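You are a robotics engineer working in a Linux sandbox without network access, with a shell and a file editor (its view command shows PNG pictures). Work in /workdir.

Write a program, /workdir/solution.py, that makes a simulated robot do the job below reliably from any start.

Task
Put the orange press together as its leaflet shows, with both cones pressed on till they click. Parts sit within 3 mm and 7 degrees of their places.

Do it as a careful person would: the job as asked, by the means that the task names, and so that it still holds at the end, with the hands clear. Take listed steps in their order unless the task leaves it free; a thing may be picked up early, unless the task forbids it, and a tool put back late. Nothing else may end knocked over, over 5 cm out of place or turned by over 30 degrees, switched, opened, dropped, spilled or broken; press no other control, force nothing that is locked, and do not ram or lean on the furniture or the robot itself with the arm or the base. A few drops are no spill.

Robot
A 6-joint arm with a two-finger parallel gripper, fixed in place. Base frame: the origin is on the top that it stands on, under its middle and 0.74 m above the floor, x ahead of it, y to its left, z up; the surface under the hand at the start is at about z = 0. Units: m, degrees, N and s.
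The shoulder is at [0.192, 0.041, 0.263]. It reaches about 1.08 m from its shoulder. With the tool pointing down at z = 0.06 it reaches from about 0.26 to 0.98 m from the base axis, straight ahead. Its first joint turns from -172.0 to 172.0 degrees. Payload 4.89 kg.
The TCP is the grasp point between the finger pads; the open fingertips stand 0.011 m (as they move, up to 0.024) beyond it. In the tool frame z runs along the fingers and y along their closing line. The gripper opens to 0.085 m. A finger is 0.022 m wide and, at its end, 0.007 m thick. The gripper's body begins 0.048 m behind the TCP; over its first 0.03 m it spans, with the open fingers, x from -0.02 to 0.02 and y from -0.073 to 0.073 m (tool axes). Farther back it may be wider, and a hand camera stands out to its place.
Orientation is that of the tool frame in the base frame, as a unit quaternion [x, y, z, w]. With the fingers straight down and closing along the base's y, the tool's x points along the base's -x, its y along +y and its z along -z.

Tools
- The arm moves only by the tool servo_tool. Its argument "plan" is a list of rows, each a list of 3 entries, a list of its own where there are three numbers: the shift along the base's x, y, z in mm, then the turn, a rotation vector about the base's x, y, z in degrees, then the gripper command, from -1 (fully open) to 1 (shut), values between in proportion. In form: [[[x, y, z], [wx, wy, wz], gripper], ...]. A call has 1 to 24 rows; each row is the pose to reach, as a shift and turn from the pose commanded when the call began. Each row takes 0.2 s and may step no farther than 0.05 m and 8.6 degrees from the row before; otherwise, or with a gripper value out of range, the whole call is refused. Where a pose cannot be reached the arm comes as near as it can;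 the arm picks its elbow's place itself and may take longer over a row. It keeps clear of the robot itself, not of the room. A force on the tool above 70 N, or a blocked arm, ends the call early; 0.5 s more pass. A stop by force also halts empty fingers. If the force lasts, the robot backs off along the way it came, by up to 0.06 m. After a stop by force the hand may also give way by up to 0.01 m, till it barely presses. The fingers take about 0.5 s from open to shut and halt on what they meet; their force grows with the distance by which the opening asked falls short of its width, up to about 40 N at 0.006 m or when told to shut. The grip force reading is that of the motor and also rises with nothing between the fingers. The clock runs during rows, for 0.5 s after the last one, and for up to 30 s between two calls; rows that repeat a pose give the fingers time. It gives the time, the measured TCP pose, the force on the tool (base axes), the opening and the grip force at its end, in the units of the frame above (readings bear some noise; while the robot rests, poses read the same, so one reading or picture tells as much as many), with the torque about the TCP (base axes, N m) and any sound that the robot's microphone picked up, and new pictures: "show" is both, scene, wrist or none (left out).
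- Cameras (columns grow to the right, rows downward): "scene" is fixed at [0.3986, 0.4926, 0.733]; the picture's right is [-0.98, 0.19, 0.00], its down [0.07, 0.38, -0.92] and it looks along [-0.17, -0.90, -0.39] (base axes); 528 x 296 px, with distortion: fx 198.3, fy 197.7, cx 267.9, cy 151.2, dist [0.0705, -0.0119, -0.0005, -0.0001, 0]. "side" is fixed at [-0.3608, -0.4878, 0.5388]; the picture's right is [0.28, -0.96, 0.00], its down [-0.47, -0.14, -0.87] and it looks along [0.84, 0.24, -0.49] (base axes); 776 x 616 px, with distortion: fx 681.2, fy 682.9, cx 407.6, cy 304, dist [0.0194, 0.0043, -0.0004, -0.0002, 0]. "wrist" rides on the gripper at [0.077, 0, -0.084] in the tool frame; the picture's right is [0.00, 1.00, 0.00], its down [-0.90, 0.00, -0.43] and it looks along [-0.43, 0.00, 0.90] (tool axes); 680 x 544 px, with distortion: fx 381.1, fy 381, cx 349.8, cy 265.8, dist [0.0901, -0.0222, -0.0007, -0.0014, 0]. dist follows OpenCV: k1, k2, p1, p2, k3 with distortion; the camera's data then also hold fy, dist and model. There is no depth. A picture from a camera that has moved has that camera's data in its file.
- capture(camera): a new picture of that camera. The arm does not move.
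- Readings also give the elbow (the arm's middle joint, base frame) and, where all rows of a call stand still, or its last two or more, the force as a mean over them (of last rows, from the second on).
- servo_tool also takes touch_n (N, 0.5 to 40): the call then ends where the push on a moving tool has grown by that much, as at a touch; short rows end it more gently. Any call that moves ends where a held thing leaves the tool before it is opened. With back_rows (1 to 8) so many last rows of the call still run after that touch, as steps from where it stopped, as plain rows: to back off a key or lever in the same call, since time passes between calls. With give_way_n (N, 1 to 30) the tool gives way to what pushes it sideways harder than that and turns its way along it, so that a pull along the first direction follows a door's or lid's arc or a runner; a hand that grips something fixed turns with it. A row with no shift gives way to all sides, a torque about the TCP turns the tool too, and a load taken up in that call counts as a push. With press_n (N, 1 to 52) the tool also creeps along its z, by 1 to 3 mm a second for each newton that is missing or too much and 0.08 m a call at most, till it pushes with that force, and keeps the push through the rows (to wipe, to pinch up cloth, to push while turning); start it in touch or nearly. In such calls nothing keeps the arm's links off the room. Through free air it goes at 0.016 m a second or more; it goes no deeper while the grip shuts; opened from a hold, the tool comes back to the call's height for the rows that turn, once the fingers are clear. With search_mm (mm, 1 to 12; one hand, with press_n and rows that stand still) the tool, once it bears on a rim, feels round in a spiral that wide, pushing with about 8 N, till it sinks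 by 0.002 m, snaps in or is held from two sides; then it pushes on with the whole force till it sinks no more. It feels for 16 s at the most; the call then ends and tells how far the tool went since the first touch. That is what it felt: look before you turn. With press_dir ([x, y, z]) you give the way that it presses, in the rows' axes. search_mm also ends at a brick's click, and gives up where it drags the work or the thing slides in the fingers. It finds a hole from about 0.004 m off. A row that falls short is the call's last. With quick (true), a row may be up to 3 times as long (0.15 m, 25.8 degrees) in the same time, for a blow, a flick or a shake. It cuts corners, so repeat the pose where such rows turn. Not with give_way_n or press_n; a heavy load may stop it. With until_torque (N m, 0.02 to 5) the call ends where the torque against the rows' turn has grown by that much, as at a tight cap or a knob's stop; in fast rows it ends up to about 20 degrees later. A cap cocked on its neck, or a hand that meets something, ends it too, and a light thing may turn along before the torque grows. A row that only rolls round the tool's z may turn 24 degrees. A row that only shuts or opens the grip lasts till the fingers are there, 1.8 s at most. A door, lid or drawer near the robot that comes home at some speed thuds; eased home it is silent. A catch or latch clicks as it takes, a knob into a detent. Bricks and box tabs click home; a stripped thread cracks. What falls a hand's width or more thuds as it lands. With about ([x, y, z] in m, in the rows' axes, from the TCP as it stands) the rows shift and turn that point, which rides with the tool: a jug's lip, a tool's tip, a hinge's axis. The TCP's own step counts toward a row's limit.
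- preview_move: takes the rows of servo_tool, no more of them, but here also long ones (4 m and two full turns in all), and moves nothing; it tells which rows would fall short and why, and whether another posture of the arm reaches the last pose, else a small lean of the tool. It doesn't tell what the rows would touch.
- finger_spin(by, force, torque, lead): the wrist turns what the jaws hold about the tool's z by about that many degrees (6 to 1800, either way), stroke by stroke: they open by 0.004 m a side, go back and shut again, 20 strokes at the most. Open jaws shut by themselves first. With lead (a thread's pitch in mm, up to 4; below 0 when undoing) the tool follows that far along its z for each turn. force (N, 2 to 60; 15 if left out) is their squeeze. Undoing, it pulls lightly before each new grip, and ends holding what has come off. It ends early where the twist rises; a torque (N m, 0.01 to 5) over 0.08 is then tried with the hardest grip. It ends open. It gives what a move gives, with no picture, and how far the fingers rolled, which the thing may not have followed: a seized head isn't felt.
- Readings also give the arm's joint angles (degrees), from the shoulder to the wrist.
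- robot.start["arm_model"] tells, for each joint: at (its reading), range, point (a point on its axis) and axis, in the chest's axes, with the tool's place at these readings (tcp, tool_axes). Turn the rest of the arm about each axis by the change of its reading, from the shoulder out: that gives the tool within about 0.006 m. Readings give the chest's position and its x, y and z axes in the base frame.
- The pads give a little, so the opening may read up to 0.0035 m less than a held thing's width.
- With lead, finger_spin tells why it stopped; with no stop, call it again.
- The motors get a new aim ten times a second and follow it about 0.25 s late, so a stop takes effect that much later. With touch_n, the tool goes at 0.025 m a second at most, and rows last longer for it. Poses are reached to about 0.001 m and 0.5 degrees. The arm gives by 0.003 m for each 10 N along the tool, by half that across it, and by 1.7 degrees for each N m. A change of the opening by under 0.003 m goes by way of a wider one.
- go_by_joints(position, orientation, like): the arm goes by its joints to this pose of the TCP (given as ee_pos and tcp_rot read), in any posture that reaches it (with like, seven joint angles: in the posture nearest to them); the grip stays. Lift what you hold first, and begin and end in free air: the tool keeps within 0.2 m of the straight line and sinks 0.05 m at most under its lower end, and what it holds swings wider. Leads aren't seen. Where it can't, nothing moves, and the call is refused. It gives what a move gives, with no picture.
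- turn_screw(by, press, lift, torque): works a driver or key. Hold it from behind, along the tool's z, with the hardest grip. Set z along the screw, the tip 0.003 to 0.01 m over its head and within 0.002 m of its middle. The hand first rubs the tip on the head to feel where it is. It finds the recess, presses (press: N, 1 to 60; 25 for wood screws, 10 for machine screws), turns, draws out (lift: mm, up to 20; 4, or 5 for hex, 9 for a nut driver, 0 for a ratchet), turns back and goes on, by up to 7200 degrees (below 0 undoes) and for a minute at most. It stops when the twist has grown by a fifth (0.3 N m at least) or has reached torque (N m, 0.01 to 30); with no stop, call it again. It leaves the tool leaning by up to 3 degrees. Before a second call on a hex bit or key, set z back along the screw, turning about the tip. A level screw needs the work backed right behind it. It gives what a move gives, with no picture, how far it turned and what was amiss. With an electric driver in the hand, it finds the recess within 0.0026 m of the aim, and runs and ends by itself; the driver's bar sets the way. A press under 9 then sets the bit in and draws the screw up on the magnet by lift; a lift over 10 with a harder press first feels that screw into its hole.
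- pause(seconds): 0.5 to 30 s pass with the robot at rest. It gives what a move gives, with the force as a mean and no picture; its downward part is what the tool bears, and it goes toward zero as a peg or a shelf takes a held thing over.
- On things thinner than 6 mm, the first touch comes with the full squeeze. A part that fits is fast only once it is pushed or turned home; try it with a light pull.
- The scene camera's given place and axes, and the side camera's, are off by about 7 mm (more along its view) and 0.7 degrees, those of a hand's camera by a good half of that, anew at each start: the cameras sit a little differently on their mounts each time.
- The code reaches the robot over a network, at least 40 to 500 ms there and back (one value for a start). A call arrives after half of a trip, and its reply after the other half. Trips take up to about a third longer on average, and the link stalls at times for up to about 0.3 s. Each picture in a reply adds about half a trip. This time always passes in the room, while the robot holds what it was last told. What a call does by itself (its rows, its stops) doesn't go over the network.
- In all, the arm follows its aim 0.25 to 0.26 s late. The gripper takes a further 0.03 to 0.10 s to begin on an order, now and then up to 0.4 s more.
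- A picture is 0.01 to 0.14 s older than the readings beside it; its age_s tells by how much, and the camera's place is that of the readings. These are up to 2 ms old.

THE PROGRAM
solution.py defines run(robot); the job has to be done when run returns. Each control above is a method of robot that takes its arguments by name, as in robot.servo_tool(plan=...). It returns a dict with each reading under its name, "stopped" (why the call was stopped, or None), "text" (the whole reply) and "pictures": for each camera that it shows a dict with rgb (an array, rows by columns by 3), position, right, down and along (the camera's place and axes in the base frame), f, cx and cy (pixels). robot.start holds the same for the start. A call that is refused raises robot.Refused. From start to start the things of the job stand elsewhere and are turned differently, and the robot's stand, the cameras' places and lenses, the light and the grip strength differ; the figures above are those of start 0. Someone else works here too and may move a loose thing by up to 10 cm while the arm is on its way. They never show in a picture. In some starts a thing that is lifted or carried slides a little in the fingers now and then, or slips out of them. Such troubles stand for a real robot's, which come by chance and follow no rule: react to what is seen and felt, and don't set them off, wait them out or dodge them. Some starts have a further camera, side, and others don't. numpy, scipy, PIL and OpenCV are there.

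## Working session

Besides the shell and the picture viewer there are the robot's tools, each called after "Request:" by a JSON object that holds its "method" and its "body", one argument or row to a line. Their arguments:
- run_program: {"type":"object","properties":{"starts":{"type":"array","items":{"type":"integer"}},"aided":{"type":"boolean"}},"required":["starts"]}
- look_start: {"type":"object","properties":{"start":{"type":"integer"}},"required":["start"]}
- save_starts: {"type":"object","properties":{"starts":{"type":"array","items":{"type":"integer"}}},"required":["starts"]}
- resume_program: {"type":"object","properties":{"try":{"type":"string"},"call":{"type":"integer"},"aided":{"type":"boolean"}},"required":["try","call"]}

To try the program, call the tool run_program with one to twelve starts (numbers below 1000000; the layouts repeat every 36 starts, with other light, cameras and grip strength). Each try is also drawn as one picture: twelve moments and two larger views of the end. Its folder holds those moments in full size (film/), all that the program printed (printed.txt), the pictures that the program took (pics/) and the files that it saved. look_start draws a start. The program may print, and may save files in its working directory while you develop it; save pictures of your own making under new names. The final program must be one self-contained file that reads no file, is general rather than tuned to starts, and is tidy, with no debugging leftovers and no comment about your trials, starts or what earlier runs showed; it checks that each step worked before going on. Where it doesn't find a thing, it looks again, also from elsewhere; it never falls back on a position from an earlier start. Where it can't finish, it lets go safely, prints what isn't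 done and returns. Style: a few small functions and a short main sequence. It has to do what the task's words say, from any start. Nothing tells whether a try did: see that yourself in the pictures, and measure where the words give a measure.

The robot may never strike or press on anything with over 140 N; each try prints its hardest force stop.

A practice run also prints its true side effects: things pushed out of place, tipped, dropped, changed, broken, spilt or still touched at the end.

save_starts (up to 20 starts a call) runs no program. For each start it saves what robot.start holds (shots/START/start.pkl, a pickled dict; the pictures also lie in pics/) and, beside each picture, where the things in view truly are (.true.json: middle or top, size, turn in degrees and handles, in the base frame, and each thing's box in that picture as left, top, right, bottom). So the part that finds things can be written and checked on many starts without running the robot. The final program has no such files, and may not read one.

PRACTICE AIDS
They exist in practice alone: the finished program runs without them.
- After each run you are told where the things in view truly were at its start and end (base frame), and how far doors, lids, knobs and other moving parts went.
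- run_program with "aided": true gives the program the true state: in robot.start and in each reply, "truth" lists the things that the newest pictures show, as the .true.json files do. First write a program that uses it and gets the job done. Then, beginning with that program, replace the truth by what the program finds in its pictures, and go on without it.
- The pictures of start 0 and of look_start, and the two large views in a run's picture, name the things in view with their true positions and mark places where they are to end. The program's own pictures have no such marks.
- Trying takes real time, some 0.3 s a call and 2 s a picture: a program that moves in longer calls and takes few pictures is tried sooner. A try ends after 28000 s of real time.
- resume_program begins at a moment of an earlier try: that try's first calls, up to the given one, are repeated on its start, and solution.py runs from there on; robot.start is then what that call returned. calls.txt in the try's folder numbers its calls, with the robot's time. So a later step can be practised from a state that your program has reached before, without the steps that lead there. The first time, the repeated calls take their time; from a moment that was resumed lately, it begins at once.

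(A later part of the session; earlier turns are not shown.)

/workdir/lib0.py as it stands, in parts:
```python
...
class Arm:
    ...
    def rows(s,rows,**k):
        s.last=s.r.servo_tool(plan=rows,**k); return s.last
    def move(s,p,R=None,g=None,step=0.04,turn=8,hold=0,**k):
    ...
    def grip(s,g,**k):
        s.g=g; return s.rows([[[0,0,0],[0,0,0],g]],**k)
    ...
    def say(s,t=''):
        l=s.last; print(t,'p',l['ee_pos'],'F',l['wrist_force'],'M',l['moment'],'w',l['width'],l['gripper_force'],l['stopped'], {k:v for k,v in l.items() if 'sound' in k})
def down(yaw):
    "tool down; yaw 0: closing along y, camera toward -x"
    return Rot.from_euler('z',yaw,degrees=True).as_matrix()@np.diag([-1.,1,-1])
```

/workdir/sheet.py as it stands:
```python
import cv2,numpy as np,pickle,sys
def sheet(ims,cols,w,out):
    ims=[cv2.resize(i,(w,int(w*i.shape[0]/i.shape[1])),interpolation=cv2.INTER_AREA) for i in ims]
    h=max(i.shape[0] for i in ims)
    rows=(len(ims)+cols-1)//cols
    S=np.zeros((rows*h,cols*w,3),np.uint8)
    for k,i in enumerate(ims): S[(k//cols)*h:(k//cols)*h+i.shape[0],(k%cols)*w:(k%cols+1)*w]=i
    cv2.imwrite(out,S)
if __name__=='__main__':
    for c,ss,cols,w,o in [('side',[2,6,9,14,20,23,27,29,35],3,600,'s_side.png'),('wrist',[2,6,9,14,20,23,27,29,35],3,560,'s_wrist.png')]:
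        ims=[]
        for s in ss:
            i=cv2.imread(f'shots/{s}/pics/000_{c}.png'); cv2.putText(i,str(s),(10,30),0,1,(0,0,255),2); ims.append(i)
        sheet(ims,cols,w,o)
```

```bash
cd /workdir; sed 's/stopped in row \([0-9]*\): the force on the tool changed.*/TOUCH \1/; s/None {}//' runs/007_start3/printed.txt | head -150
```

```text
== jug
   err [0.3 0.  0.2] [0.29 0.22 0.03]
   err [ 0.1 -0.2  0.3] [-0.19  0.13 -0.06]
   err [ 0.2 -0.2  0.2] [-0.19  0.13  0.03]
gripped p [0.7646, -0.2425, 0.0801] F [0.1, -0.5, -0.4] M [0.06, 0.01, -0.02] w 0.0263 44.4 
lifted p [0.7645, -0.2424, 0.3003] F [0.8, 0.0, -2.2] M [0.01, -0.01, -0.01] w 0.0263 44.2 
   err [-0.5 -0.5 -0.4] [0.01 0.16 0.06]
   err [-0.1  0.6  0.2] [0.01 0.16 0.06]
   err [ 0.1 -0.1  0.1] [-0.18 -0.32 -0.19]
  down p [0.5355, -0.232, 0.1473] F [-0.2, 0.3, -2.0] M [0.07, 0.04, 0.0] w 0.0263 44.2 
  down p [0.5358, -0.2316, 0.1402] F [-0.2, -0.4, -1.2] M [0.02, 0.05, 0.0] w 0.0263 44.1 TOUCH 10
base at 68.19999999999999
open p [0.536, -0.2327, 0.1404] F [-0.2, -0.4, -0.4] M [0.01, -0.03, 0.0] w 0.05 0.1 
{'name': 'press motor', 'centre': [0.535, -0.232, 0.04], 'size': [0.142, 0.142, 0.08], 'yaw': 175.0, 'tilt': 0, 'foot_top_z': [0.0, 0.08]}
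{'name': 'juice jug', 'centre': [0.518, -0.231, 0.104], 'size': [0.176, 0.14, 0.072], 'yaw': 175.0, 'tilt': 0, 'foot_top_z': [0.068, 0.14]}
== spindle
   err [ 0.1 -0.3  0. ] [ 0.    0.11 -0.11]
   err [ 0.1 -0.3  0.1] [ 0.    0.11 -0.11]
   err [ 0.1 -0.3  0.1] [0.   0.11 0.34]
gripped p [0.3779, -0.2773, 0.1027] F [0.4, 0.0, 0.5] M [0.0, -0.03, -0.03] w 0.0112 43.8 
lifted p [0.3776, -0.2763, 0.3004] F [0.3, 0.6, -0.2] M [0.03, 0.02, 0.0] w 0.0112 44.1 
   err [-0.4  0.2 -0.3] [-0.01 -0.34  0.07]
   err [ 0.5  0.4 -0.3] [-0.1   0.35 -0.39]
   err [ 0.8 -0.3 -0.4] [-0.01 -0.34  0.07]
  down p [0.5358, -0.2329, 0.2136] F [0.5, 0.0, 0.1] M [0.01, 0.02, 0.01] w 0.0112 43.7 
  down p [0.5363, -0.2325, 0.1898] F [0.4, -0.3, -0.4] M [0.0, -0.02, -0.01] w 0.0108 44.3 
  down p [0.5354, -0.2325, 0.1711] F [-0.1, 0.8, -0.4] M [0.03, 0.0, 0.02] w 0.0108 44.0 TOUCH 21
base at 76.6
open p [0.5365, -0.2327, 0.1711] F [0.4, 0.4, 0.8] M [0.01, 0.01, 0.02] w 0.0396 0.1 
{'name': 'press motor', 'centre': [0.535, -0.232, 0.04], 'size': [0.142, 0.142, 0.08], 'yaw': 175.0, 'tilt': 0, 'foot_top_z': [0.0, 0.08]}
{'name': 'drive spindle', 'centre': [0.535, -0.232, 0.116], 'size': [0.017, 0.017, 0.096], 'yaw': 175.0, 'tilt': 0, 'foot_top_z': [0.068, 0.164]}
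== disc
   err [ 0.8  -0.2   0.83] [ 0.11  0.   -0.23]
   err [-0.8   0.3  -0.17] [-0.34  0.    0.34]
   err [ 0.5  -0.4  -0.07] [0.23 0.11 0.34]
gripped p [0.8826, -0.4173, 0.0373] F [-0.3, 0.6, 1.1] M [0.06, 0.0, 0.0] w 0.0359 43.8 
lifted p [0.8796, -0.4153, 0.1389] F [-0.5, 0.6, -0.5] M [0.0, 0.01, -0.01] w 0.0359 44.1 
   err [ 0.2   0.8  -0.47] [0.   0.   0.07]
   err [ 0.5  -0.3   0.33] [0.35 0.1  0.07]
   err [-0.6  -0.3   0.13] [-0.23 -0.1   0.07]
  down p [0.5348, -0.2322, 0.148] F [0.3, 0.0, -0.5] M [-0.03, -0.02, 0.04] w 0.0359 43.9 
  down p [0.5351, -0.233, 0.1413] F [-0.4, -0.3, -0.2] M [0.02, 0.0, -0.01] w 0.0359 43.3 TOUCH 10
base at 112.125771749397
open p [0.5351, -0.233, 0.1413] F [0.3, 0.0, -0.4] M [0.03, -0.01, 0.0] w 0.0649 0.1 
{'name': 'press motor', 'centre': [0.535, -0.232, 0.04], 'size': [0.142, 0.142, 0.08], 'yaw': 175.0, 'tilt': 0, 'foot_top_z': [0.0, 0.08]}
{'name': 'pulp disc', 'centre': [0.535, -0.233, 0.123], 'size': [0.114, 0.114, 0.021], 'yaw': 176.0, 'tilt': 0, 'foot_top_z': [0.112, 0.133]}
== basket
   err [ 0.8 -0.3 -0.4] [0. 0. 0.]
   err [-0.4  0.6 -0.4] [0. 0. 0.]
   err [-0.2 -0.4  0.5] [0. 0. 0.]
gripped p [0.3522, -0.3581, 0.0624] F [0.4, 0.6, -0.6] M [0.0, 0.02, 0.01] w 0.0032 38.6 
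lifted p [0.3521, -0.3579, 0.3] F [-0.7, -0.6, -0.2] M [0.06, 0.0, -0.02] w 0.0032 38.8 
   err [-0.99  0.77  1.  ] [ 0.23  0.1  -0.04]
   err [ 0.21 -0.63 -0.1 ] [-0.1   0.23  0.41]
   err [ 0.21 -0.53 -0.5 ] [ 0.01  0.23 -0.16]
  down p [0.5437, -0.1616, 0.1852] F [0.7, 0.6, -0.1] M [-0.02, 0.01, 0.02] w 0.0032 38.6 TOUCH 20
base at 131.20000000000002
open p [0.5435, -0.1615, 0.1839] F [-0.4, -0.5, 0.1] M [-0.02, 0.03, -0.03] w 0.0245 0.0 
{'name': 'press motor', 'centre': [0.535, -0.232, 0.04], 'size': [0.142, 0.142, 0.08], 'yaw': 175.0, 'tilt': 0, 'foot_top_z': [0.0, 0.08]}
{'name': 'strainer basket', 'centre': [0.536, -0.233, 0.136], 'size': [0.145, 0.145, 0.039], 'yaw': 175.0, 'tilt': 0, 'foot_top_z': [0.117, 0.156]}
== sweeper
   err [0.4 0.1 0.4] [ 0.11  0.02 -0.02]
   err [0.4 0.2 0.5] [ 0.11  0.02 -0.02]
   err [-0.6 -1.1 -1. ] [-0.34 -0.06 -0.02]
gripped p [0.7162, -0.4262, 0.0483] F [-0.6, 0.0, 2.8] M [-0.01, 0.04, -0.02] w 0.0281 44.2 
lifted p [0.7162, -0.426, 0.2991] F [-0.2, -0.2, 0.2] M [-0.03, -0.05, -0.02] w 0.0281 43.6 
   err [0.3 0.2 0.5] [0.   0.   0.07]
   err [-0.2  0.  -0.1] [ 0.11 -0.   -0.39]
  down p [0.5353, -0.2322, 0.1714] F [-0.4, 0.5, 0.4] M [0.01, -0.02, 0.0] w 0.0281 43.8 
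  down p [0.5352, -0.2325, 0.1641] F [-0.1, 0.2, 1.1] M [0.02, 0.02, -0.02] w 0.0281 43.7 TOUCH 11
base at 124.1
open p [0.5352, -0.2325, 0.164] F [0.2, 0.7, -0.1] M [-0.04, 0.0, 0.01] w 0.0503 0.0 
{'name': 'press motor', 'centre': [0.535, -0.232, 0.04], 'size': [0.142, 0.142, 0.08], 'yaw': 175.0, 'tilt': 0, 'foot_top_z': [0.0, 0.08]}
{'name': 'pulp sweeper', 'centre': [0.535, -0.232, 0.137], 'size': [0.104, 0.104, 0.026], 'yaw': 175.0, 'tilt': 0, 'foot_top_z': [0.124, 0.15]}
== small
   err [ 0.1   0.4  -0.52] [ 0.11 -0.23  0.23]
   err [-0.1  -0.7   0.38] [0.   0.46 0.23]
   err [-0.1  -0.7   0.38] [ 0.11 -0.23 -0.34]
gripped p [0.3121, -0.2942, 0.0355] F [0.6, 0.1, 1.5] M [0.05, 0.05, -0.07] w 0.0415 43.6 
lifted p [0.3113, -0.2941, 0.2998] F [0.1, -0.6, 0.2] M [-0.03, -0.01, -0.01] w 0.0415 43.2 
   err [ 0.2   0.   -0.72] [-0.11  0.    0.07]
   err [0.5  0.   0.48] [-0.11  0.    0.07]
   err [-0.7  -0.3   0.38] [-0.11  0.    0.07]
  down p [0.5343, -0.2325, 0.1849] F [-0.3, 0.3, 0.2] M [0.01, 0.0, -0.03] w 0.0415 43.3 
  down p [0.5349, -0.2323, 0.1779] F [0.2, 0.5, 0.0] M [0.02, -0.03, 0.03] w 0.0415 43.3 TOUCH 11
base at 150.8762825047407
press 10 p [0.535, -0.2327, 0.1778] F [-0.9, 1.1, 10.2] M [0.12, 0.1, -0.03] w 0.0415 43.4 
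base at 150.77628250474072
press 20 p [0.5358, -0.2333, 0.1775] F [-0.6, 1.6, 19.2] M [0.25, 0.13, -0.03] w 0.0415 43.3 
base at 150.4762825047407
press 30 p [0.5364, -0.2341, 0.1771] F [-0.2, 2.5, 29.2] M [0.18, 0.02, -0.03] w 0.0415 42.9 
base at 150.07628250474067
time: 231.9
ee_pos: [0.5364, -0.2341, 0.1771]
tcp_rot: [0.043, 0.999, 0.001, 0.006]
wrist_force: [-0.2, 2.5, 29.2]
mean force: [-0.29, 1.98, 28.71]
moment: [0.18, 0.02, -0.03]
width: 0.0415
gripper_force: 42.9
joint angles: [-41.0, 15.4, 0.0, 115.1, 130.9, 89.5, -36.2]
elbow: [0.1508, -0.069, 0.6718]
joints allow a turn about the tool's z of: [210.0, -140.0]
chest position: [-0.0001, 0.0001, 0.263]
chest axes: [[1.0, 0.0, 0.0005], [0.0, 1.0, -0.0002], [-0.0005, 0.0002, 1.0]]
 p [0.5348, -0.2333, 0.1775] F [1.2, -1.3, 9.5] M [-0.08, -0.17, -0.03] w 0.0415 43.6 
open p [0.5348, -0.2332, 0.1776] F [1.0, 0.4, 0.7] M [-0.02, 0.0, -0.03] w 0.0622 0.0 
{'name': 'press motor', 'centre': [0.535, -0.232, 0.04], 'size': [0.142, 0.142, 0.08], 'yaw': 175.0, 'tilt': 0, 'foot_top_z': [0.0, 0.08]}
{'name': 'small cone', 'centre': [0.535, -0.232, 0.171], 'size': [0.057, 0.057, 0.041], 'yaw': 174.0, 'tilt': 0, 'foot_top_z': [0.151, 0.192]}
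== large
   err [-0.7   0.   -0.81] [ 0.    0.   -0.34]
   err [0.3  0.2  0.19] [0.   0.   0.23]
   err [-0.8   0.3   0.39] [0.   0.   0.23]
gripped p [0.9232, -0.2516, 0.0301] F [0.1, -0.1, -0.4] M [0.03, 0.0, 0.0] w 0.0577 43.9 
lifted p [0.9213, -0.2519, 0.2422] F [0.0, 0.3, 0.0] M [0.0, 0.03, -0.03] w 0.0577 43.8 
   err [-0.2  -0.8   0.29] [ 0.1  -0.35  0.19]
   err [-0.4   0.2   0.19] [ 0.01  0.23 -0.27]
   err [0.6  0.3  0.29] [ 0.1  -0.35  0.19]
  down p [0.5357, -0.232, 0.1984] F [0.2, 0.3, -0.4] M [0.0, 0.02, 0.02] w 0.0577 43.9 
  down p [0.5355, -0.2322, 0.1757] F [-0.7, 0.0, 3.3] M [0.04, 0.03, -0.03] w 0.0577 43.8 
  down p [0.5355, -0.2323, 0.1757] F [-0.1, 0.0, 1.0] M [-0.01, 0.04, 0.05] w 0.0577 44.1 TOUCH 4
base at 153.89059585832896
press 10 p [0.5359, -0.2326, 0.1756] F [-0.9, 1.2, 10.2] M [0.12, 0.16, -0.03] w 0.0577 44.2 
base at 153.79059585832897
press 20 p [0.5363, -0.2324, 0.1753] F [-0.8, 0.7, 18.8] M [0.1, 0.08, -0.05] w 0.0577 44.3 
base at 153.490595858329
press 30 p [0.5374, -0.233, 0.1723] F [-1.3, 0.6, 27.6] M [0.07, 0.0, -0.05] w 0.0577 43.8 
base at 150.490595858329
time: 284.4
ee_pos: [0.5374, -0.233, 0.1723]
tcp_rot: [0.043, 0.999, -0.002, 0.005]
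wrist_force: [-1.3, 0.6, 27.6]
mean force: [-1.83, 1.11, 27.8]
moment: [0.07, 0.0, -0.05]
width: 0.0577
gripper_force: 43.8
joint angles: [-40.7, 16.0, 0.0, 115.3, 131.8, 89.8, -35.7]
elbow: [0.1521, -0.0707, 0.6727]
joints allow a turn about the tool's z of: [210.0, -140.0]
chest position: [-0.0001, -0.0, 0.263]
chest axes: [[1.0, 0.0, 0.0005], [0.0, 1.0, -0.0002], [-0.0005, 0.0002, 1.0]]
 p [0.5363, -0.2326, 0.1726] F [1.3, -1.5, 8.2] M [-0.07, -0.12, 0.0] w 0.0577 42.8 
open p [0.5364, -0.2325, 0.1726] F [-1.2, 0.7, -0.9] M [-0.02, -0.03, 0.01] w 0.0805 0.1 
{'name': 'press motor', 'centre': [0.535, -0.232, 0.04], 'size': [0.142, 0.142, 0.08], 'yaw': 175.0, 'tilt': 0, 'foot_top_z': [0.0, 0.08]}
{'name': 'large cone', 'centre': [0.535, -0.232, 0.179], 'size': [0.057, 0.057, 0.051], 'yaw': -8.0, 'tilt': 0, 'foot_top_z': [0.154, 0.205]}
== cover
   err [ 0.4 -0.3  0.1] [ 0.08 -0.08 -0.  ]
   err [ 0.4 -0.2  0.1] [ 0.08 -0.08 -0.  ]
   err [-0.9  0.5  0.3] [ 0.08 -0.08 -0.  ]
gripped p [0.1976, -0.291, 0.1054] F [0.5, -0.1, 0.1] M [0.0, 0.0, 0.0] w 0.0257 44.0 
```

View /workdir/runs/007_start3/film.png

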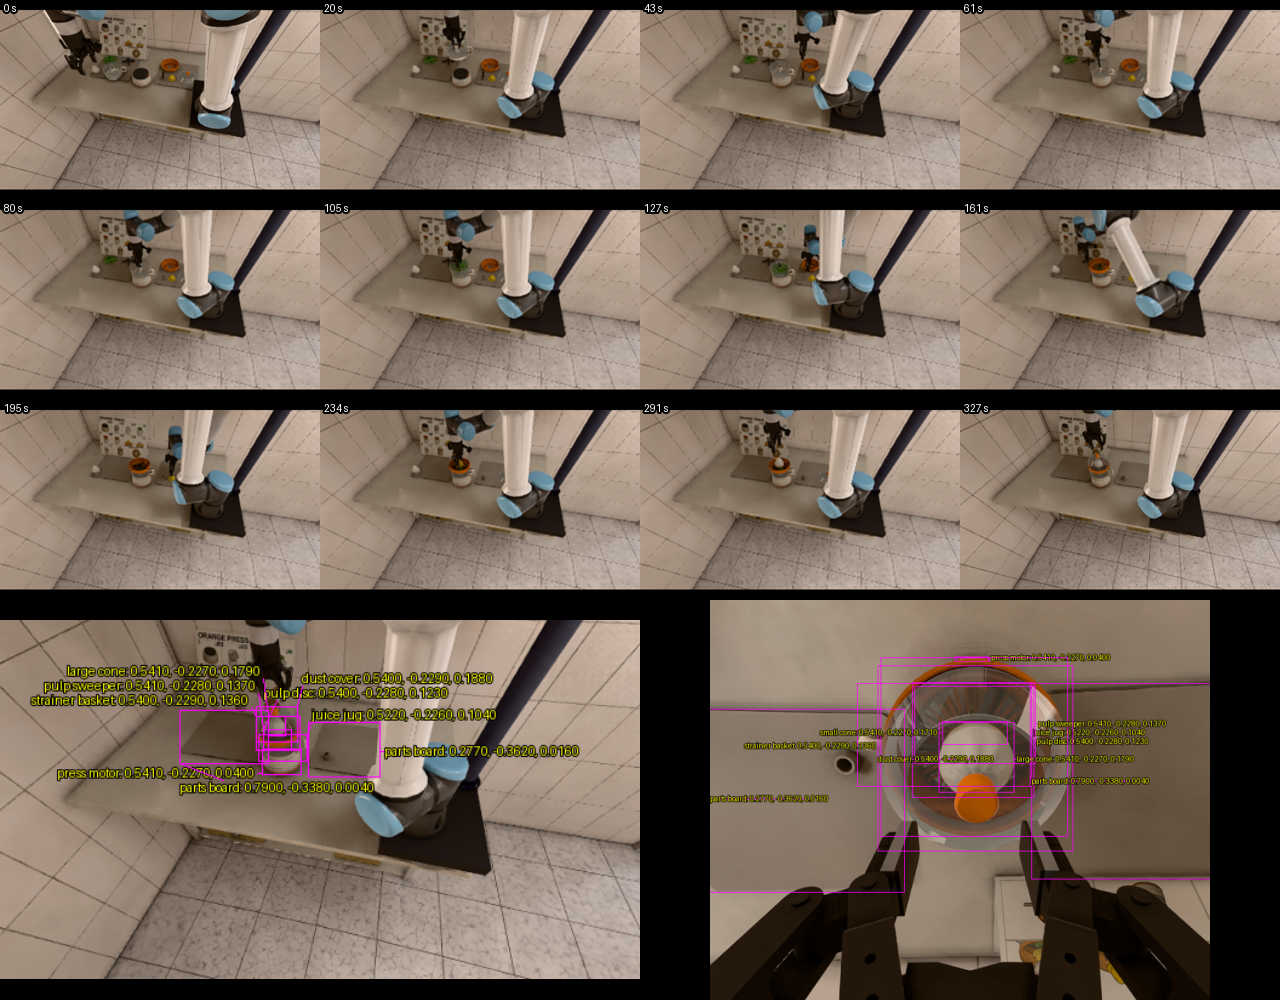

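```bash
cd /workdir; sed -n '118,160p' runs/007_start3/calls.txt | tr '\n' ';'; cp solution.py aided1.py
```

```text
118 213.7 s servo_tool;119 214.9 s servo_tool;120 216.0 s servo_tool;121 221.7 s servo_tool;122 224.7 s servo_tool;123 227.1 s servo_tool;124 229.5 s servo_tool;125 231.9 s servo_tool;126 232.9 s servo_tool;127 233.9 s servo_tool;128 235.4 s servo_tool;129 236.8 s servo_tool;130 237.8 s servo_tool;131 238.9 s servo_tool;132 241.9 s servo_tool;133 243.8 s servo_tool;134 244.8 s servo_tool;135 246.4 s servo_tool;136 247.6 s servo_tool;137 248.7 s servo_tool;138 250.4 s servo_tool;139 251.3 s servo_tool;140 254.7 s servo_tool;141 258.4 s servo_tool;142 259.4 s servo_tool;143 261.0 s servo_tool;144 262.1 s servo_tool;145 263.3 s servo_tool;146 264.3 s servo_tool;147 270.0 s servo_tool;148 275.6 s servo_tool;149 277.1 s servo_tool;150 279.6 s servo_tool;151 281.9 s servo_tool;152 284.4 s servo_tool;153 285.4 s servo_tool;154 286.4 s servo_tool;155 288.0 s servo_tool;156 289.4 s servo_tool;157 290.4 s servo_tool;158 291.5 s servo_tool;159 294.5 s servo_tool;160 295.7 s servo_tool;
```

```bash
cd /workdir; cat > solution.py <<'E'
import sys; sys.path.insert(0,'/workdir')
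from lib0 import *
STD=('time','ee_pos','tcp_rot','wrist_force','mean force','moment','width','gripper_force','joint','elbow','chest')
def extra(l): return [x for x in l['text'].split('\n') if not x.startswith(STD)],[k for k in l if not k.startswith(STD) and k not in('text','pictures','stopped','truth')]
def run(robot):
    a=Arm(robot); a.g=1
    for f in (6,10,15,20,25,30):
        a.rows([[[0,0,0],[0,0,0],1]]*6,press_n=f); a.say('press %d'%f); print(extra(a.last))
    a.rows([[[0,0,8],[0,0,0],1]]); a.say()
    a.grip(-0.5); a.move([0.5354,-0.2324,0.24]); a.grip(1)
    a.move([0.5354,-0.2324,0.222]); a.say()
    a.rows([[[0,0,-(i+1)*0.7],[0,0,0],1] for i in range(16)],touch_n=3); a.say()
    for f in (10,20,30,40,50):
        a.rows([[[0,0,0],[0,0,0],1]]*6,press_n=f); a.say('press %d'%f); print(extra(a.last))
    a.rows([[[0,0,30],[0,0,0],1]],show='wrist'); a.say()
    for t in a.last['truth']: print(t['name'],t['centre'],t['foot_top_z'],t['tilt'])
E
```

```text
(no output)
```

Request:
{"method": "resume_program", "body": {
  "try": "007_start3",
  "call": 122,
  "aided": true
}}

```text
start 3: the program ran to its end; ended at 251 s after 18 calls; force stops 0; side effects: none; picture: runs/008_start3/film.png
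truly, at the start (base frame, m): press motor middle [0.535, -0.232, 0.04], turned 175.0 degrees; juice jug middle [0.748, -0.249, 0.044], turned -159.0 degrees; drive spindle middle [0.378, -0.277, 0.056], turned 180.0 degrees; pulp disc middle [0.882, -0.417, 0.019], turned -179.0 degrees; strainer basket middle [0.352, -0.428, 0.027], turned 180.0 degrees; pulp sweeper middle [0.717, -0.425, 0.021], turned -159.0 degrees; dust cover middle [0.198, -0.291, 0.053], turned 180.0 degrees; small cone middle [0.312, -0.293, 0.029], turned 178.0 degrees; large cone middle [0.924, -0.252, 0.034], turned -6.0 degrees
truly, at the end (base frame, m): press motor middle [0.535, -0.232, 0.04], turned 175.0 degrees; juice jug middle [0.517, -0.231, 0.104], turned 175.0 degrees; drive spindle middle [0.535, -0.232, 0.116], turned 175.0 degrees; pulp disc middle [0.535, -0.233, 0.123], turned 176.0 degrees; strainer basket middle [0.535, -0.233, 0.136], turned 176.0 degrees; pulp sweeper middle [0.535, -0.233, 0.137], turned 175.0 degrees; dust cover middle [0.198, -0.291, 0.053], turned 180.0 degrees; small cone middle [0.535, -0.232, 0.171], turned 174.0 degrees; large cone middle [0.924, -0.252, 0.034], turned -6.0 degrees; parts board middle [0.79, -0.338, 0.004], turned -179.0 degrees; parts board middle [0.277, -0.362, 0.016], turned 180.0 degrees; orange press leaflet middle [0.79, -0.58, 0.133], turned -179.0 degrees
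press 6 p [0.5365, -0.2333, 0.1777] F [0.0, 2.4, 8.3] M [0.23, -0.01, -0.02] w 0.0416 43.5 None {}
([], [])
press 10 p [0.5362, -0.2334, 0.1776] F [0.7, 3.5, 9.7] M [0.26, -0.01, 0.0] w 0.0416 43.0 None {}
([], [])
press 15 p [0.5364, -0.2336, 0.1776] F [-0.2, 3.3, 13.5] M [0.31, -0.01, -0.03] w 0.0416 43.6 None {}
([], [])
press 20 p [0.5367, -0.2341, 0.1776] F [0.4, 3.3, 19.4] M [0.34, 0.08, 0.01] w 0.0416 43.3 None {}
([], [])
press 25 p [0.5373, -0.2345, 0.1771] F [-0.9, 2.7, 24.5] M [0.24, 0.16, -0.03] w 0.0416 43.1 None {}
([], [])
press 30 p [0.5375, -0.235, 0.1768] F [-1.5, 5.0, 30.8] M [0.28, 0.07, -0.02] w 0.0416 43.4 None {}
([], [])
 p [0.5368, -0.2349, 0.177] F [1.9, 1.2, 10.4] M [0.12, -0.1, 0.0] w 0.0416 43.3 None {}
 p [0.5356, -0.2322, 0.2224] F [0.6, 0.4, 0.0] M [-0.01, -0.03, 0.02] w 0.0 35.4 None {}
 p [0.5354, -0.2322, 0.2152] F [0.5, -0.3, 0.8] M [-0.02, 0.01, -0.04] w 0.0 34.3 stopped in row 12: the force on the tool changed by as much as was asked; the commanded pose now lies on the row's line, as far along as the tool got {}
press 10 p [0.5357, -0.233, 0.2147] F [0.6, -0.2, 10.3] M [0.0, -0.02, -0.04] w 0.0 34.1 None {}
([], [])
press 20 p [0.537, -0.2335, 0.2145] F [-0.4, -0.4, 18.3] M [-0.03, 0.03, 0.01] w 0.0 34.1 None {}
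([], [])
press 30 p [0.5375, -0.2344, 0.2145] F [-0.5, -1.0, 29.8] M [-0.02, 0.0, 0.0] w 0.0 33.8 None {}
([], [])
press 40 p [0.5376, -0.2343, 0.2143] F [-1.4, 1.4, 39.5] M [-0.02, 0.04, 0.01] w 0.0 33.9 None {}
([], [])
press 50 p [0.538, -0.2345, 0.2142] F [-2.1, 2.3, 49.2] M [0.0, 0.08, -0.01] w 0.0 33.8 None {}
([], [])
 p [0.5356, -0.2323, 0.2218] F [0.0, 0.5, -0.4] M [-0.02, -0.03, -0.01] w 0.0 35.2 None {}
press motor [0.535, -0.232, 0.04] [0.0, 0.08] 0
juice jug [0.517, -0.231, 0.104] [0.068, 0.14] 0
drive spindle [0.535, -0.232, 0.116] [0.068, 0.164] 0
pulp disc [0.535, -0.233, 0.123] [0.112, 0.133] 0
strainer basket [0.535, -0.233, 0.136] [0.117, 0.156] 0
pulp sweeper [0.535, -0.233, 0.137] [0.124, 0.15] 0
dust cover [0.198, -0.291, 0.053] [0.008, 0.097] 0
small cone [0.535, -0.232, 0.171] [0.151, 0.192] 0
large cone [0.924, -0.252, 0.034] [0.008, 0.059] 0
parts board [0.79, -0.338, 0.004] [0.0, 0.008] 0
parts board [0.277, -0.362, 0.016] [0.0, 0.032] 0
orange press leaflet [0.79, -0.58, 0.133] [0.0, 0.265] 0
```

```bash
cd /workdir; cat > solution.py <<'E'
import sys; sys.path.insert(0,'/workdir')
from lib0 import *
STD=('time','ee_pos','tcp_rot','wrist_force','mean force','moment','width','gripper_force','joint','elbow','chest')
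def extra(l): return [x for x in l['text'].split('\n') if not x.startswith(STD)],[k for k in l if not k.startswith(STD) and k not in('text','pictures','stopped','truth')]
def run(robot):
    a=Arm(robot); a.g=1
    a.say(); print(extra(a.last))
    for i in range(16):
        a.rows([[[0,0,-1],[0,0,0],1]]*3); a.say(); print(extra(a.last))
        if a.last['wrist_force'][2]>22: break
E
```

```text
(no output)
```

Request:
{"method": "resume_program", "body": {
  "try": "007_start3",
  "call": 121,
  "aided": true
}}

```text
start 3: the program ran to its end; ended at 238 s after 16 calls; force stops 0; side effects: press small is still touched; picture: runs/009_start3/film.png
truly, at the start (base frame, m): press motor middle [0.535, -0.232, 0.04], turned 175.0 degrees; juice jug middle [0.748, -0.249, 0.044], turned -159.0 degrees; drive spindle middle [0.378, -0.277, 0.056], turned 180.0 degrees; pulp disc middle [0.882, -0.417, 0.019], turned -179.0 degrees; strainer basket middle [0.352, -0.428, 0.027], turned 180.0 degrees; pulp sweeper middle [0.717, -0.425, 0.021], turned -159.0 degrees; dust cover middle [0.198, -0.291, 0.053], turned 180.0 degrees; small cone middle [0.312, -0.293, 0.029], turned 178.0 degrees; large cone middle [0.924, -0.252, 0.034], turned -6.0 degrees
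truly, at the end (base frame, m): press motor middle [0.535, -0.232, 0.04], turned 175.0 degrees; juice jug middle [0.517, -0.231, 0.104], turned 175.0 degrees; drive spindle middle [0.535, -0.233, 0.116], turned 175.0 degrees; pulp disc middle [0.534, -0.233, 0.123], turned 176.0 degrees; strainer basket middle [0.534, -0.233, 0.136], turned 176.0 degrees; pulp sweeper middle [0.536, -0.234, 0.136], turned 175.0 degrees; dust cover middle [0.198, -0.291, 0.053], turned 180.0 degrees; small cone middle [0.536, -0.234, 0.171], turned 174.0 degrees; large cone middle [0.924, -0.252, 0.034], turned -6.0 degrees; parts board middle [0.79, -0.338, 0.004], turned -179.0 degrees; parts board middle [0.277, -0.362, 0.016], turned 180.0 degrees; orange press leaflet middle [0.79, -0.58, 0.133], turned -179.0 degrees
 p [0.5361, -0.2339, 0.1848] F [0.0, -0.5, 0.3] M [-0.02, 0.01, -0.01] w 0.0416 43.3 None {}
([], ['arm_model'])
 p [0.536, -0.234, 0.1841] F [-0.4, -0.5, 0.3] M [0.0, -0.03, -0.03] w 0.0416 43.9 None {}
([], [])
 p [0.5361, -0.2339, 0.1828] F [-0.4, -0.8, 0.5] M [-0.03, 0.01, -0.03] w 0.0416 43.3 None {}
([], [])
 p [0.536, -0.2341, 0.1818] F [0.1, -1.0, -0.4] M [-0.01, -0.02, 0.0] w 0.0416 43.7 None {}
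([], [])
 p [0.536, -0.2342, 0.1807] F [-0.3, 0.6, 0.5] M [-0.03, 0.0, 0.03] w 0.0416 43.2 None {}
([], [])
 p [0.5361, -0.234, 0.1795] F [-0.3, 1.2, -0.5] M [-0.03, 0.03, -0.01] w 0.0416 43.5 None {}
([], [])
 p [0.5361, -0.234, 0.1795] F [-0.2, 0.1, -0.3] M [-0.01, -0.01, 0.01] w 0.0416 43.2 None {}
([], [])
 p [0.5361, -0.234, 0.1788] F [-0.2, 1.3, 1.5] M [0.01, -0.02, -0.02] w 0.0416 43.7 None {}
([], [])
 p [0.5363, -0.2335, 0.1778] F [0.3, 2.1, 3.6] M [0.18, -0.06, 0.0] w 0.0416 43.1 None {}
(['heard: snap'], ['heard'])
 p [0.5363, -0.2335, 0.1778] F [0.2, 2.6, 4.5] M [0.2, -0.04, 0.02] w 0.0416 43.7 None {}
([], [])
 p [0.5363, -0.2335, 0.1777] F [0.5, 2.8, 7.7] M [0.28, 0.0, -0.01] w 0.0416 43.8 None {}
([], [])
 p [0.5368, -0.2332, 0.1777] F [-1.2, 2.2, 10.4] M [0.24, 0.07, -0.01] w 0.0416 43.3 None {}
([], [])
 p [0.5368, -0.2332, 0.1777] F [-0.1, 1.2, 11.0] M [0.21, 0.03, -0.04] w 0.0416 43.9 None {}
([], [])
 p [0.5366, -0.2332, 0.1777] F [0.0, 2.6, 12.7] M [0.25, 0.0, -0.01] w 0.0416 43.9 None {}
([], [])
 p [0.5367, -0.2334, 0.1776] F [-0.3, 2.6, 16.8] M [0.32, 0.03, -0.04] w 0.0416 43.2 None {}
([], [])
 p [0.5368, -0.2335, 0.1776] F [0.1, 3.6, 19.5] M [0.32, 0.06, -0.03] w 0.0416 43.3 None {}
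([], [])
 p [0.5372, -0.2338, 0.1774] F [-0.4, 2.5, 21.0] M [0.36, 0.12, -0.01] w 0.0416 43.3 None {}
([], [])
```

```bash
cd /workdir; cat > v2.py <<'E'
import pickle,cv2,numpy as np
from sheet import sheet
o=pickle.load(open('runs/007_start3/a1.pkl','rb'))
def g(l): 
    i=l['pictures']['wrist']['rgb'][:,:,::-1]/255.
    return (255*np.clip(i*1.2,0,1)**0.7).astype(np.uint8)
N=['jug','spindle','disc','basket','sweeper','small','large','cover']
sheet([g(o[n+'_held']) for n in N],4,480,'p0.png')
sheet([g(o[n+'_done'])[60:430,150:550] for n in N],4,480,'p1.png')
E
python3 v2.py
```

```text
(no output)
```

View /workdir/p0.png

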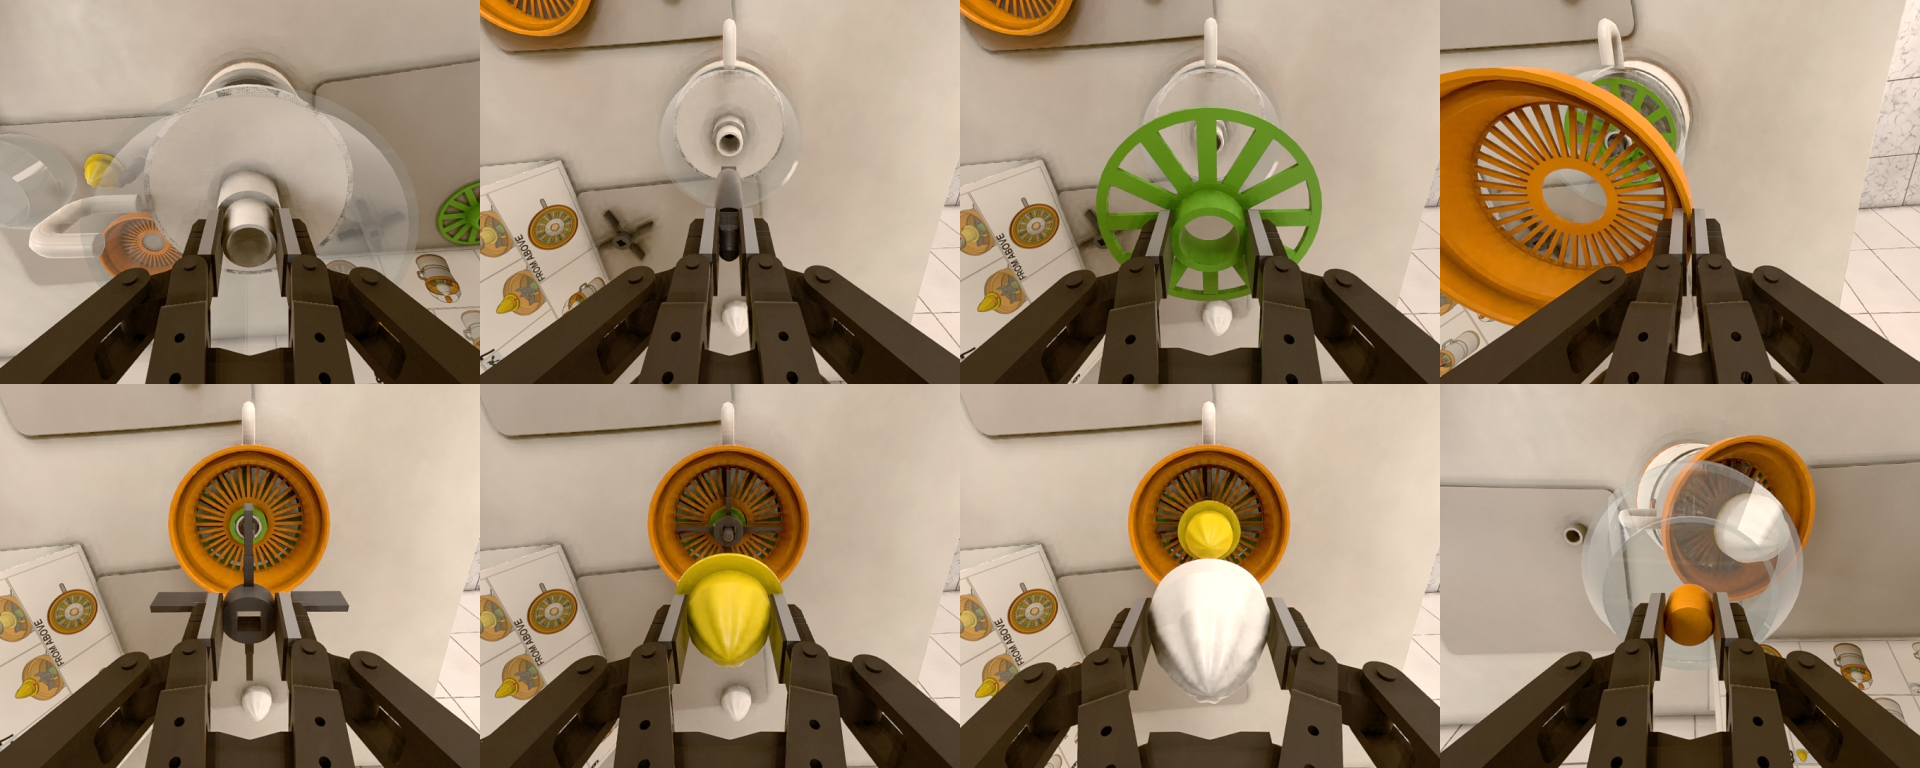

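View /workdir/p1.png

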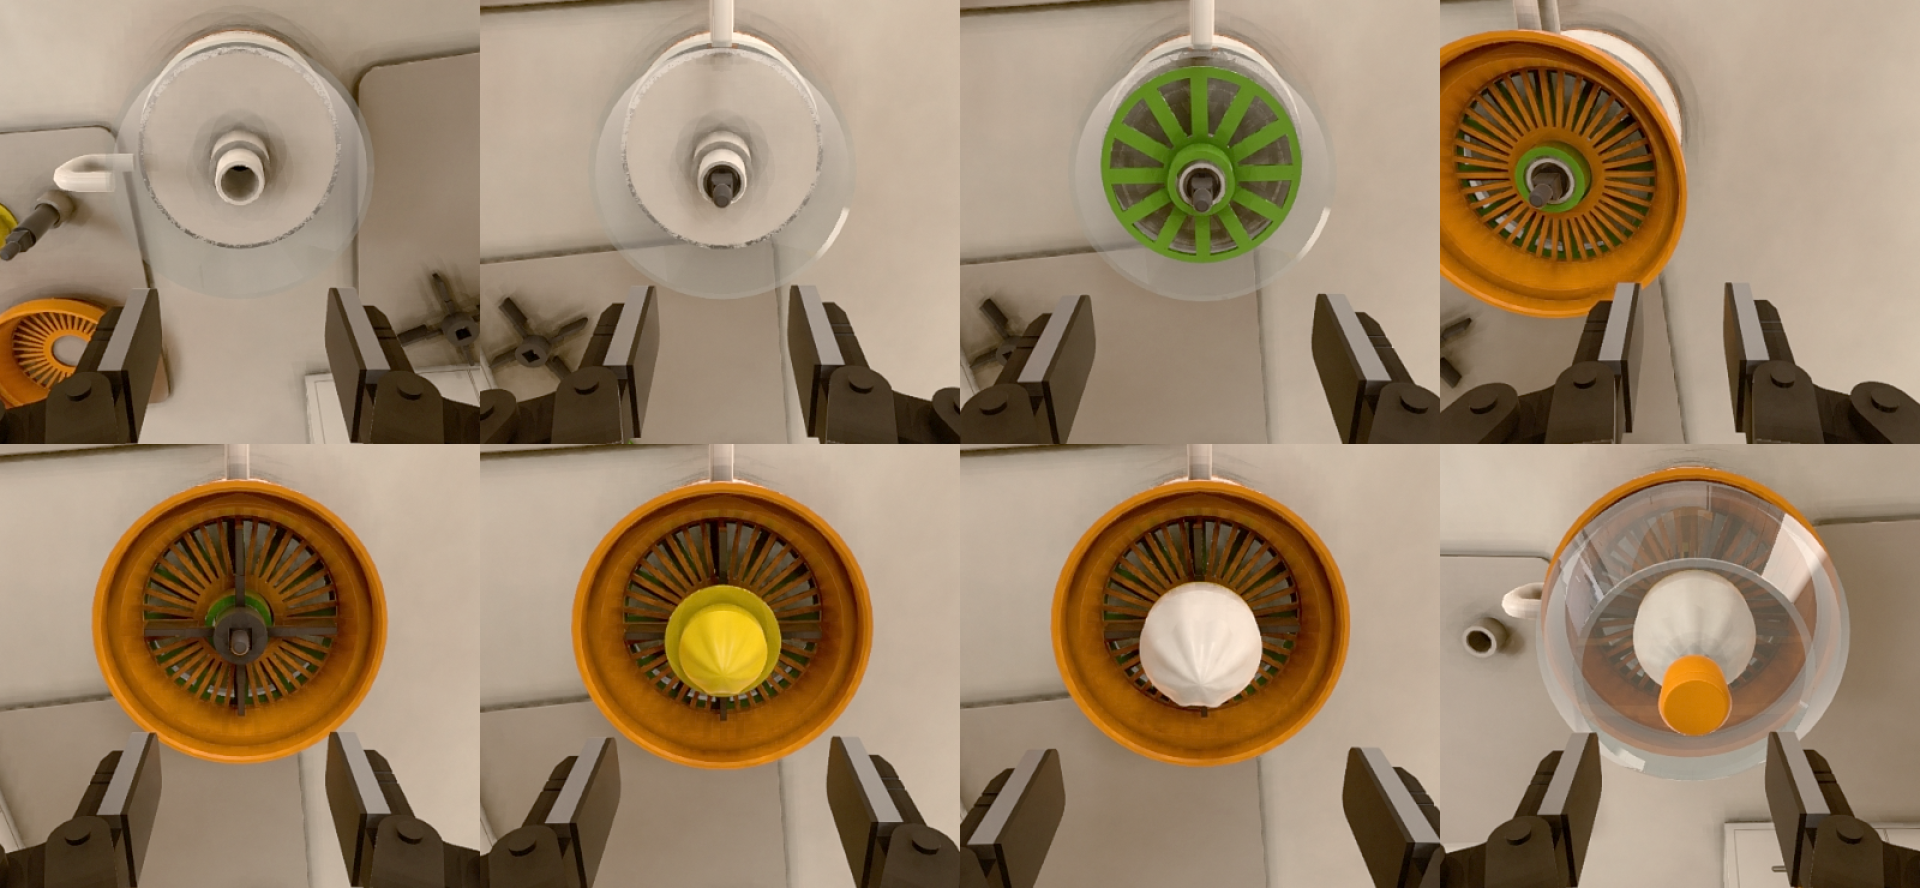

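```bash
cd /workdir; cat > solution.py <<'E'
import sys; sys.path.insert(0,'/workdir')
from lib0 import *
import pickle,time
def run(robot):
    a=Arm(robot)
    a.move([0.5,-0.25,0.3],down(0),hold=2); p0=a.p
    cmd=np.zeros(3)
    for d in [[0,0,0]]*2+[[0.3,0,0]]*4+[[-0.3,0,0]]*4+[[0,0.5,0]]*3+[[0,-0.5,0]]*3+[[0,0,-5]]*2+[[0.5,0,-5],[-0.5,0,-5],[0,0.5,-5],[0,-0.5,-5],[0,0,5],[0,0,5]]:
        a.rows([[d,[0,0,0],-1]]*2); cmd+=d
        print(d,((a.p-p0)*1000-cmd).round(1),Rot.from_matrix(a.R@down(0).T).as_rotvec(degrees=True).round(2))
    def prev(p,R):
        d=(np.array(p)-a.p)*1000; w=Rot.from_matrix(R@a.R.T).as_rotvec(degrees=True)
        t=time.time(); r=robot.preview_move(plan=[[list(map(float,d)),list(map(float,w)),-1]]); print(p,round(time.time()-t,2),repr(r['text']),[k for k in r if k!='text'])
    lean=lambda y,l: down(y)@Rot.from_euler('y',l,degrees=True).as_matrix()
    for l in (0,10,20): prev([0.253,-0.032,0.08],lean(90,0) if l==0 else Rot.from_euler('y',l,degrees=True).as_matrix()@down(90)); 
    for y in (0,-45,-90,-135): prev([0.259,-0.119,0.027],down(y))
    for l in (30,35,40): prev([1.046,-0.323,0.02],lean(-20,-l))
    out=[]
    for az in (-65,-25,15,50):
        for l in (-20,25):
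            R=lean(az,-l); 
            out.append(dict(a.move([0.06+0.42*np.cos(np.radians(az)),0.42*np.sin(np.radians(az)),0.35],R,hold=2,show='wrist'))); a.say()
    pickle.dump(out,open('scan.pkl','wb'))
E
```

```text
(no output)
```

Request:
{"method": "run_program", "body": {
  "starts": [29],
  "aided": true
}}

```text
start 29: the program ran to its end; ended at 45 s after 43 calls; force stops 0; side effects: none; picture: runs/010_start29/film.png
truly, at the start (base frame, m): press motor middle [0.496, -0.024, 0.04], turned -45.0 degrees; juice jug middle [0.239, -0.043, 0.04], turned -143.0 degrees; drive spindle middle [0.532, -0.224, 0.056], turned -43.0 degrees; pulp disc middle [0.247, 0.333, 0.017], turned 137.0 degrees; strainer basket middle [0.754, -0.008, 0.019], turned -136.0 degrees; pulp sweeper middle [0.429, 0.157, 0.021], turned -28.0 degrees; dust cover middle [0.673, -0.337, 0.053], turned -43.0 degrees; small cone middle [0.833, -0.199, 0.029], turned -96.0 degrees; large cone middle [0.344, 0.248, 0.034], turned 74.0 degrees; parts board middle [0.663, -0.231, 0.016], turned -43.0 degrees; parts board middle [0.315, 0.155, 0.004], turned -48.0 degrees
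truly, at the end (base frame, m): press motor middle [0.496, -0.024, 0.04], turned -45.0 degrees; juice jug middle [0.239, -0.043, 0.04], turned -143.0 degrees; drive spindle middle [0.532, -0.224, 0.056], turned -43.0 degrees; pulp disc middle [0.247, 0.333, 0.017], turned 137.0 degrees; strainer basket middle [0.754, -0.008, 0.019], turned -136.0 degrees; pulp sweeper middle [0.429, 0.157, 0.021], turned -28.0 degrees; dust cover middle [0.673, -0.337, 0.053], turned -43.0 degrees; small cone middle [0.833, -0.199, 0.029], turned -96.0 degrees; large cone middle [0.344, 0.248, 0.034], turned 74.0 degrees; orange press leaflet middle [0.497, 0.313, 0.133], turned -48.0 degrees; parts board middle [0.315, 0.155, 0.004], turned -48.0 degrees
 fall short', 'truth', 'pictures']
[0.253, -0.032, 0.08] 0.25 'every row is in reach' ['stopped', 'every row is in reach', 'truth', 'pictures']
[0.259, -0.119, 0.027] 0.27 "would fall short: row 1 (row 1: the arm would meet the robot's body; short by 0.06 m and 0.0 degrees; another posture of the arm reaches the last pose)" ['stopped', 'would fall short', 'truth', 'pictures']
[0.259, -0.119, 0.027] 0.24 "would fall short: row 1 (row 1: the arm would meet the robot's body; short by 0.06 m and 8.0 degrees; another posture of the arm reaches the last pose)" ['stopped', 'would fall short', 'truth', 'pictures']
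[0.259, -0.119, 0.027] 0.27 "would fall short: row 1 (row 1: the arm would meet the robot's body; short by 0.061 m and 15.0 degrees; another posture of the arm reaches the last pose)" ['stopped', 'would fall short', 'truth', 'pictures']
[0.259, -0.119, 0.027] 0.31 "would fall short: row 1 (row 1: the arm would meet the robot's body; short by 0.06 m and 22.0 degrees; another posture of the arm reaches the last pose)" ['stopped', 'would fall short', 'truth', 'pictures']
[1.046, -0.323, 0.02] 0.29 'would fall short: row 1 (row 1: joint 3 at its end (1 is at the shoulder); short by 0.007 m and 0.0 degrees; no clear posture reaches the last pose from here)' ['stopped', 'would fall short', 'truth', 'pictures']
[1.046, -0.323, 0.02] 0.31 'every row is in reach' ['stopped', 'every row is in reach', 'truth', 'pictures']
[1.046, -0.323, 0.02] 0.3 'every row is in reach' ['stopped', 'every row is in reach', 'truth', 'pictures']
 p [0.2363, -0.3793, 0.3485] F [-0.1, 0.6, -0.3] M [0.0, 0.01, 0.02] w 0.0851 0.0 None {}
 p [0.2388, -0.3818, 0.351] F [-0.5, 0.0, 0.1] M [-0.02, -0.01, -0.02] w 0.0851 0.0 None {}
 p [0.4408, -0.1766, 0.3524] F [1.1, 0.4, 0.4] M [0.04, -0.03, -0.01] w 0.0851 0.0 None {}
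 p [0.4404, -0.1774, 0.3495] F [0.1, -0.2, 0.3] M [0.0, -0.03, -0.01] w 0.0851 0.1 None {}
 p [0.4644, 0.108, 0.3508] F [-0.6, 0.2, -0.2] M [0.02, -0.01, 0.0] w 0.0851 0.1 None {}
 p [0.4663, 0.1085, 0.3486] F [0.3, -0.4, -0.1] M [-0.01, -0.01, -0.04] w 0.0851 0.1 None {}
stopped stopped in row 9: the arm was blocked (forearm on something outside); the commanded pose is now the measured one
 p [0.346, 0.2937, 0.3473] F [1.0, -0.6, 0.8] M [-0.01, -0.02, 0.02] w 0.0851 0.1 stopped in row 9: the arm was blocked (forearm on something outside); the commanded pose is now the measured one {}
 p [0.3308, 0.3214, 0.3501] F [0.3, 1.0, -0.8] M [-0.03, -0.01, 0.0] w 0.0851 0.0 None {}
```

```bash
cd /workdir; head -32 runs/010_start29/printed.txt | cut -c1-250; python3 -c "
import pickle,cv2
from sheet import sheet
o=pickle.load(open('runs/010_start29/scan.pkl','rb'))
sheet([l['pictures']['wrist']['rgb'][::-1,::-1,::-1] for l in o],4,480,'p0.png')
print(o[6]['text'])
"
```

```text
[0, 0, 0] [ 0.1 -0.1  0. ] [0. 0. 0.]
[0, 0, 0] [ 0.1 -0.1  0. ] [0. 0. 0.]
[0.3, 0, 0] [ 0.8 -0.4  0.1] [0. 0. 0.]
[0.3, 0, 0] [0.6 0.2 0.4] [0. 0. 0.]
[0.3, 0, 0] [0.9 1.  0.4] [0. 0. 0.]
[0.3, 0, 0] [1.  1.9 0.4] [0. 0. 0.]
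[-0.3, 0, 0] [1.3 1.8 0.4] [0. 0. 0.]
[-0.3, 0, 0] [1.6 1.8 0.4] [0. 0. 0.]
[-0.3, 0, 0] [2.  1.8 1.4] [0. 0. 0.]
[-0.3, 0, 0] [1.3 1.5 1.1] [0. 0. 0.]
[0, 0.5, 0] [1.2 1.1 1.1] [0. 0. 0.]
[0, 0.5, 0] [1.8 1.5 1.2] [0. 0. 0.]
[0, 0.5, 0] [1.8 0.9 1.2] [0. 0. 0.]
[0, -0.5, 0] [1.8 1.4 1.2] [0. 0. 0.]
[0, -0.5, 0] [1.3 1.1 1.1] [0. 0. 0.]
[0, -0.5, 0] [1.3 1.7 1.1] [0. 0. 0.]
[0, 0, -5] [1.3 1.6 1.6] [0. 0. 0.]
[0, 0, -5] [1.2 1.7 1.4] [0. 0. 0.]
[0.5, 0, -5] [2.  1.9 0.9] [0. 0. 0.]
[-0.5, 0, -5] [2.  2.1 1.6] [0. 0. 0.]
[0, 0.5, -5] [1.7 1.2 1.5] [0. 0. 0.]
[0, -0.5, -5] [1.7 0.9 1.5] [0. 0. 0.]
[0, 0, 5] [1.6 1.1 0.9] [0. 0. 0.]
[0, 0, 5] [1.4 1.  0.6] [0. 0. 0.]
[0.253, -0.032, 0.08] 0.31 "would fall short: row 1 (row 1: the arm would meet the robot's body; short by 0.081 m and 18.0 degrees; another posture of the arm reaches the last pose)" ['stopped', 'would fall short', 'truth', 'pictures']
[0.253, -0.032, 0.08] 0.38 "would fall short: row 1 (row 1: the arm would meet the robot's body; short by 0.039 m and 9.0 degrees; no clear posture reaches the last pose from here; it does with the tool turned by [-10.0, -11.0, 2.0] degrees about the
[0.253, -0.032, 0.08] 0.25 'every row is in reach' ['stopped', 'every row is in reach', 'truth', 'pictures']
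[0.259, -0.119, 0.027] 0.27 "would fall short: row 1 (row 1: the arm would meet the robot's body; short by 0.06 m and 0.0 degrees; another posture of the arm reaches the last pose)" ['stopped', 'would fall short', 'truth', 'pictures']
[0.259, -0.119, 0.027] 0.24 "would fall short: row 1 (row 1: the arm would meet the robot's body; short by 0.06 m and 8.0 degrees; another posture of the arm reaches the last pose)" ['stopped', 'would fall short', 'truth', 'pictures']
[0.259, -0.119, 0.027] 0.27 "would fall short: row 1 (row 1: the arm would meet the robot's body; short by 0.061 m and 15.0 degrees; another posture of the arm reaches the last pose)" ['stopped', 'would fall short', 'truth', 'pictures']
[0.259, -0.119, 0.027] 0.31 "would fall short: row 1 (row 1: the arm would meet the robot's body; short by 0.06 m and 22.0 degrees; another posture of the arm reaches the last pose)" ['stopped', 'would fall short', 'truth', 'pictures']
[1.046, -0.323, 0.02] 0.29 'would fall short: row 1 (row 1: joint 3 at its end (1 is at the shoulder); short by 0.007 m and 0.0 degrees; no clear posture reaches the last pose from here)' ['stopped', 'would fall short', 'truth', 'pictures']
time: 42.7
ee_pos: [0.346, 0.2937, 0.3473]
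tcp_rot: [-0.383, 0.915, -0.066, -0.111]
wrist_force: [1.0, -0.6, 0.8]
moment: [-0.01, -0.02, 0.02]
width: 0.0851
gripper_force: 0.1
joint angles: [30.2, -3.8, 0.0, 105.9, 88.4, 95.8, -14.5]
elbow: [0.0296, -0.0091, 0.6869]
joints allow a turn about the tool's z of: [190.0, -160.0]
the forearm leant on something, up to 44 N
chest position: [-0.0, 0.0003, 0.263]
chest axes: [[1.0, 0.0001, 0.0], [-0.0001, 1.0, -0.0001], [0.0, 0.0001, 1.0]]
stops so far: 1
stopped in row 9: the arm was blocked (forearm on something outside); the commanded pose is now the measured one
```

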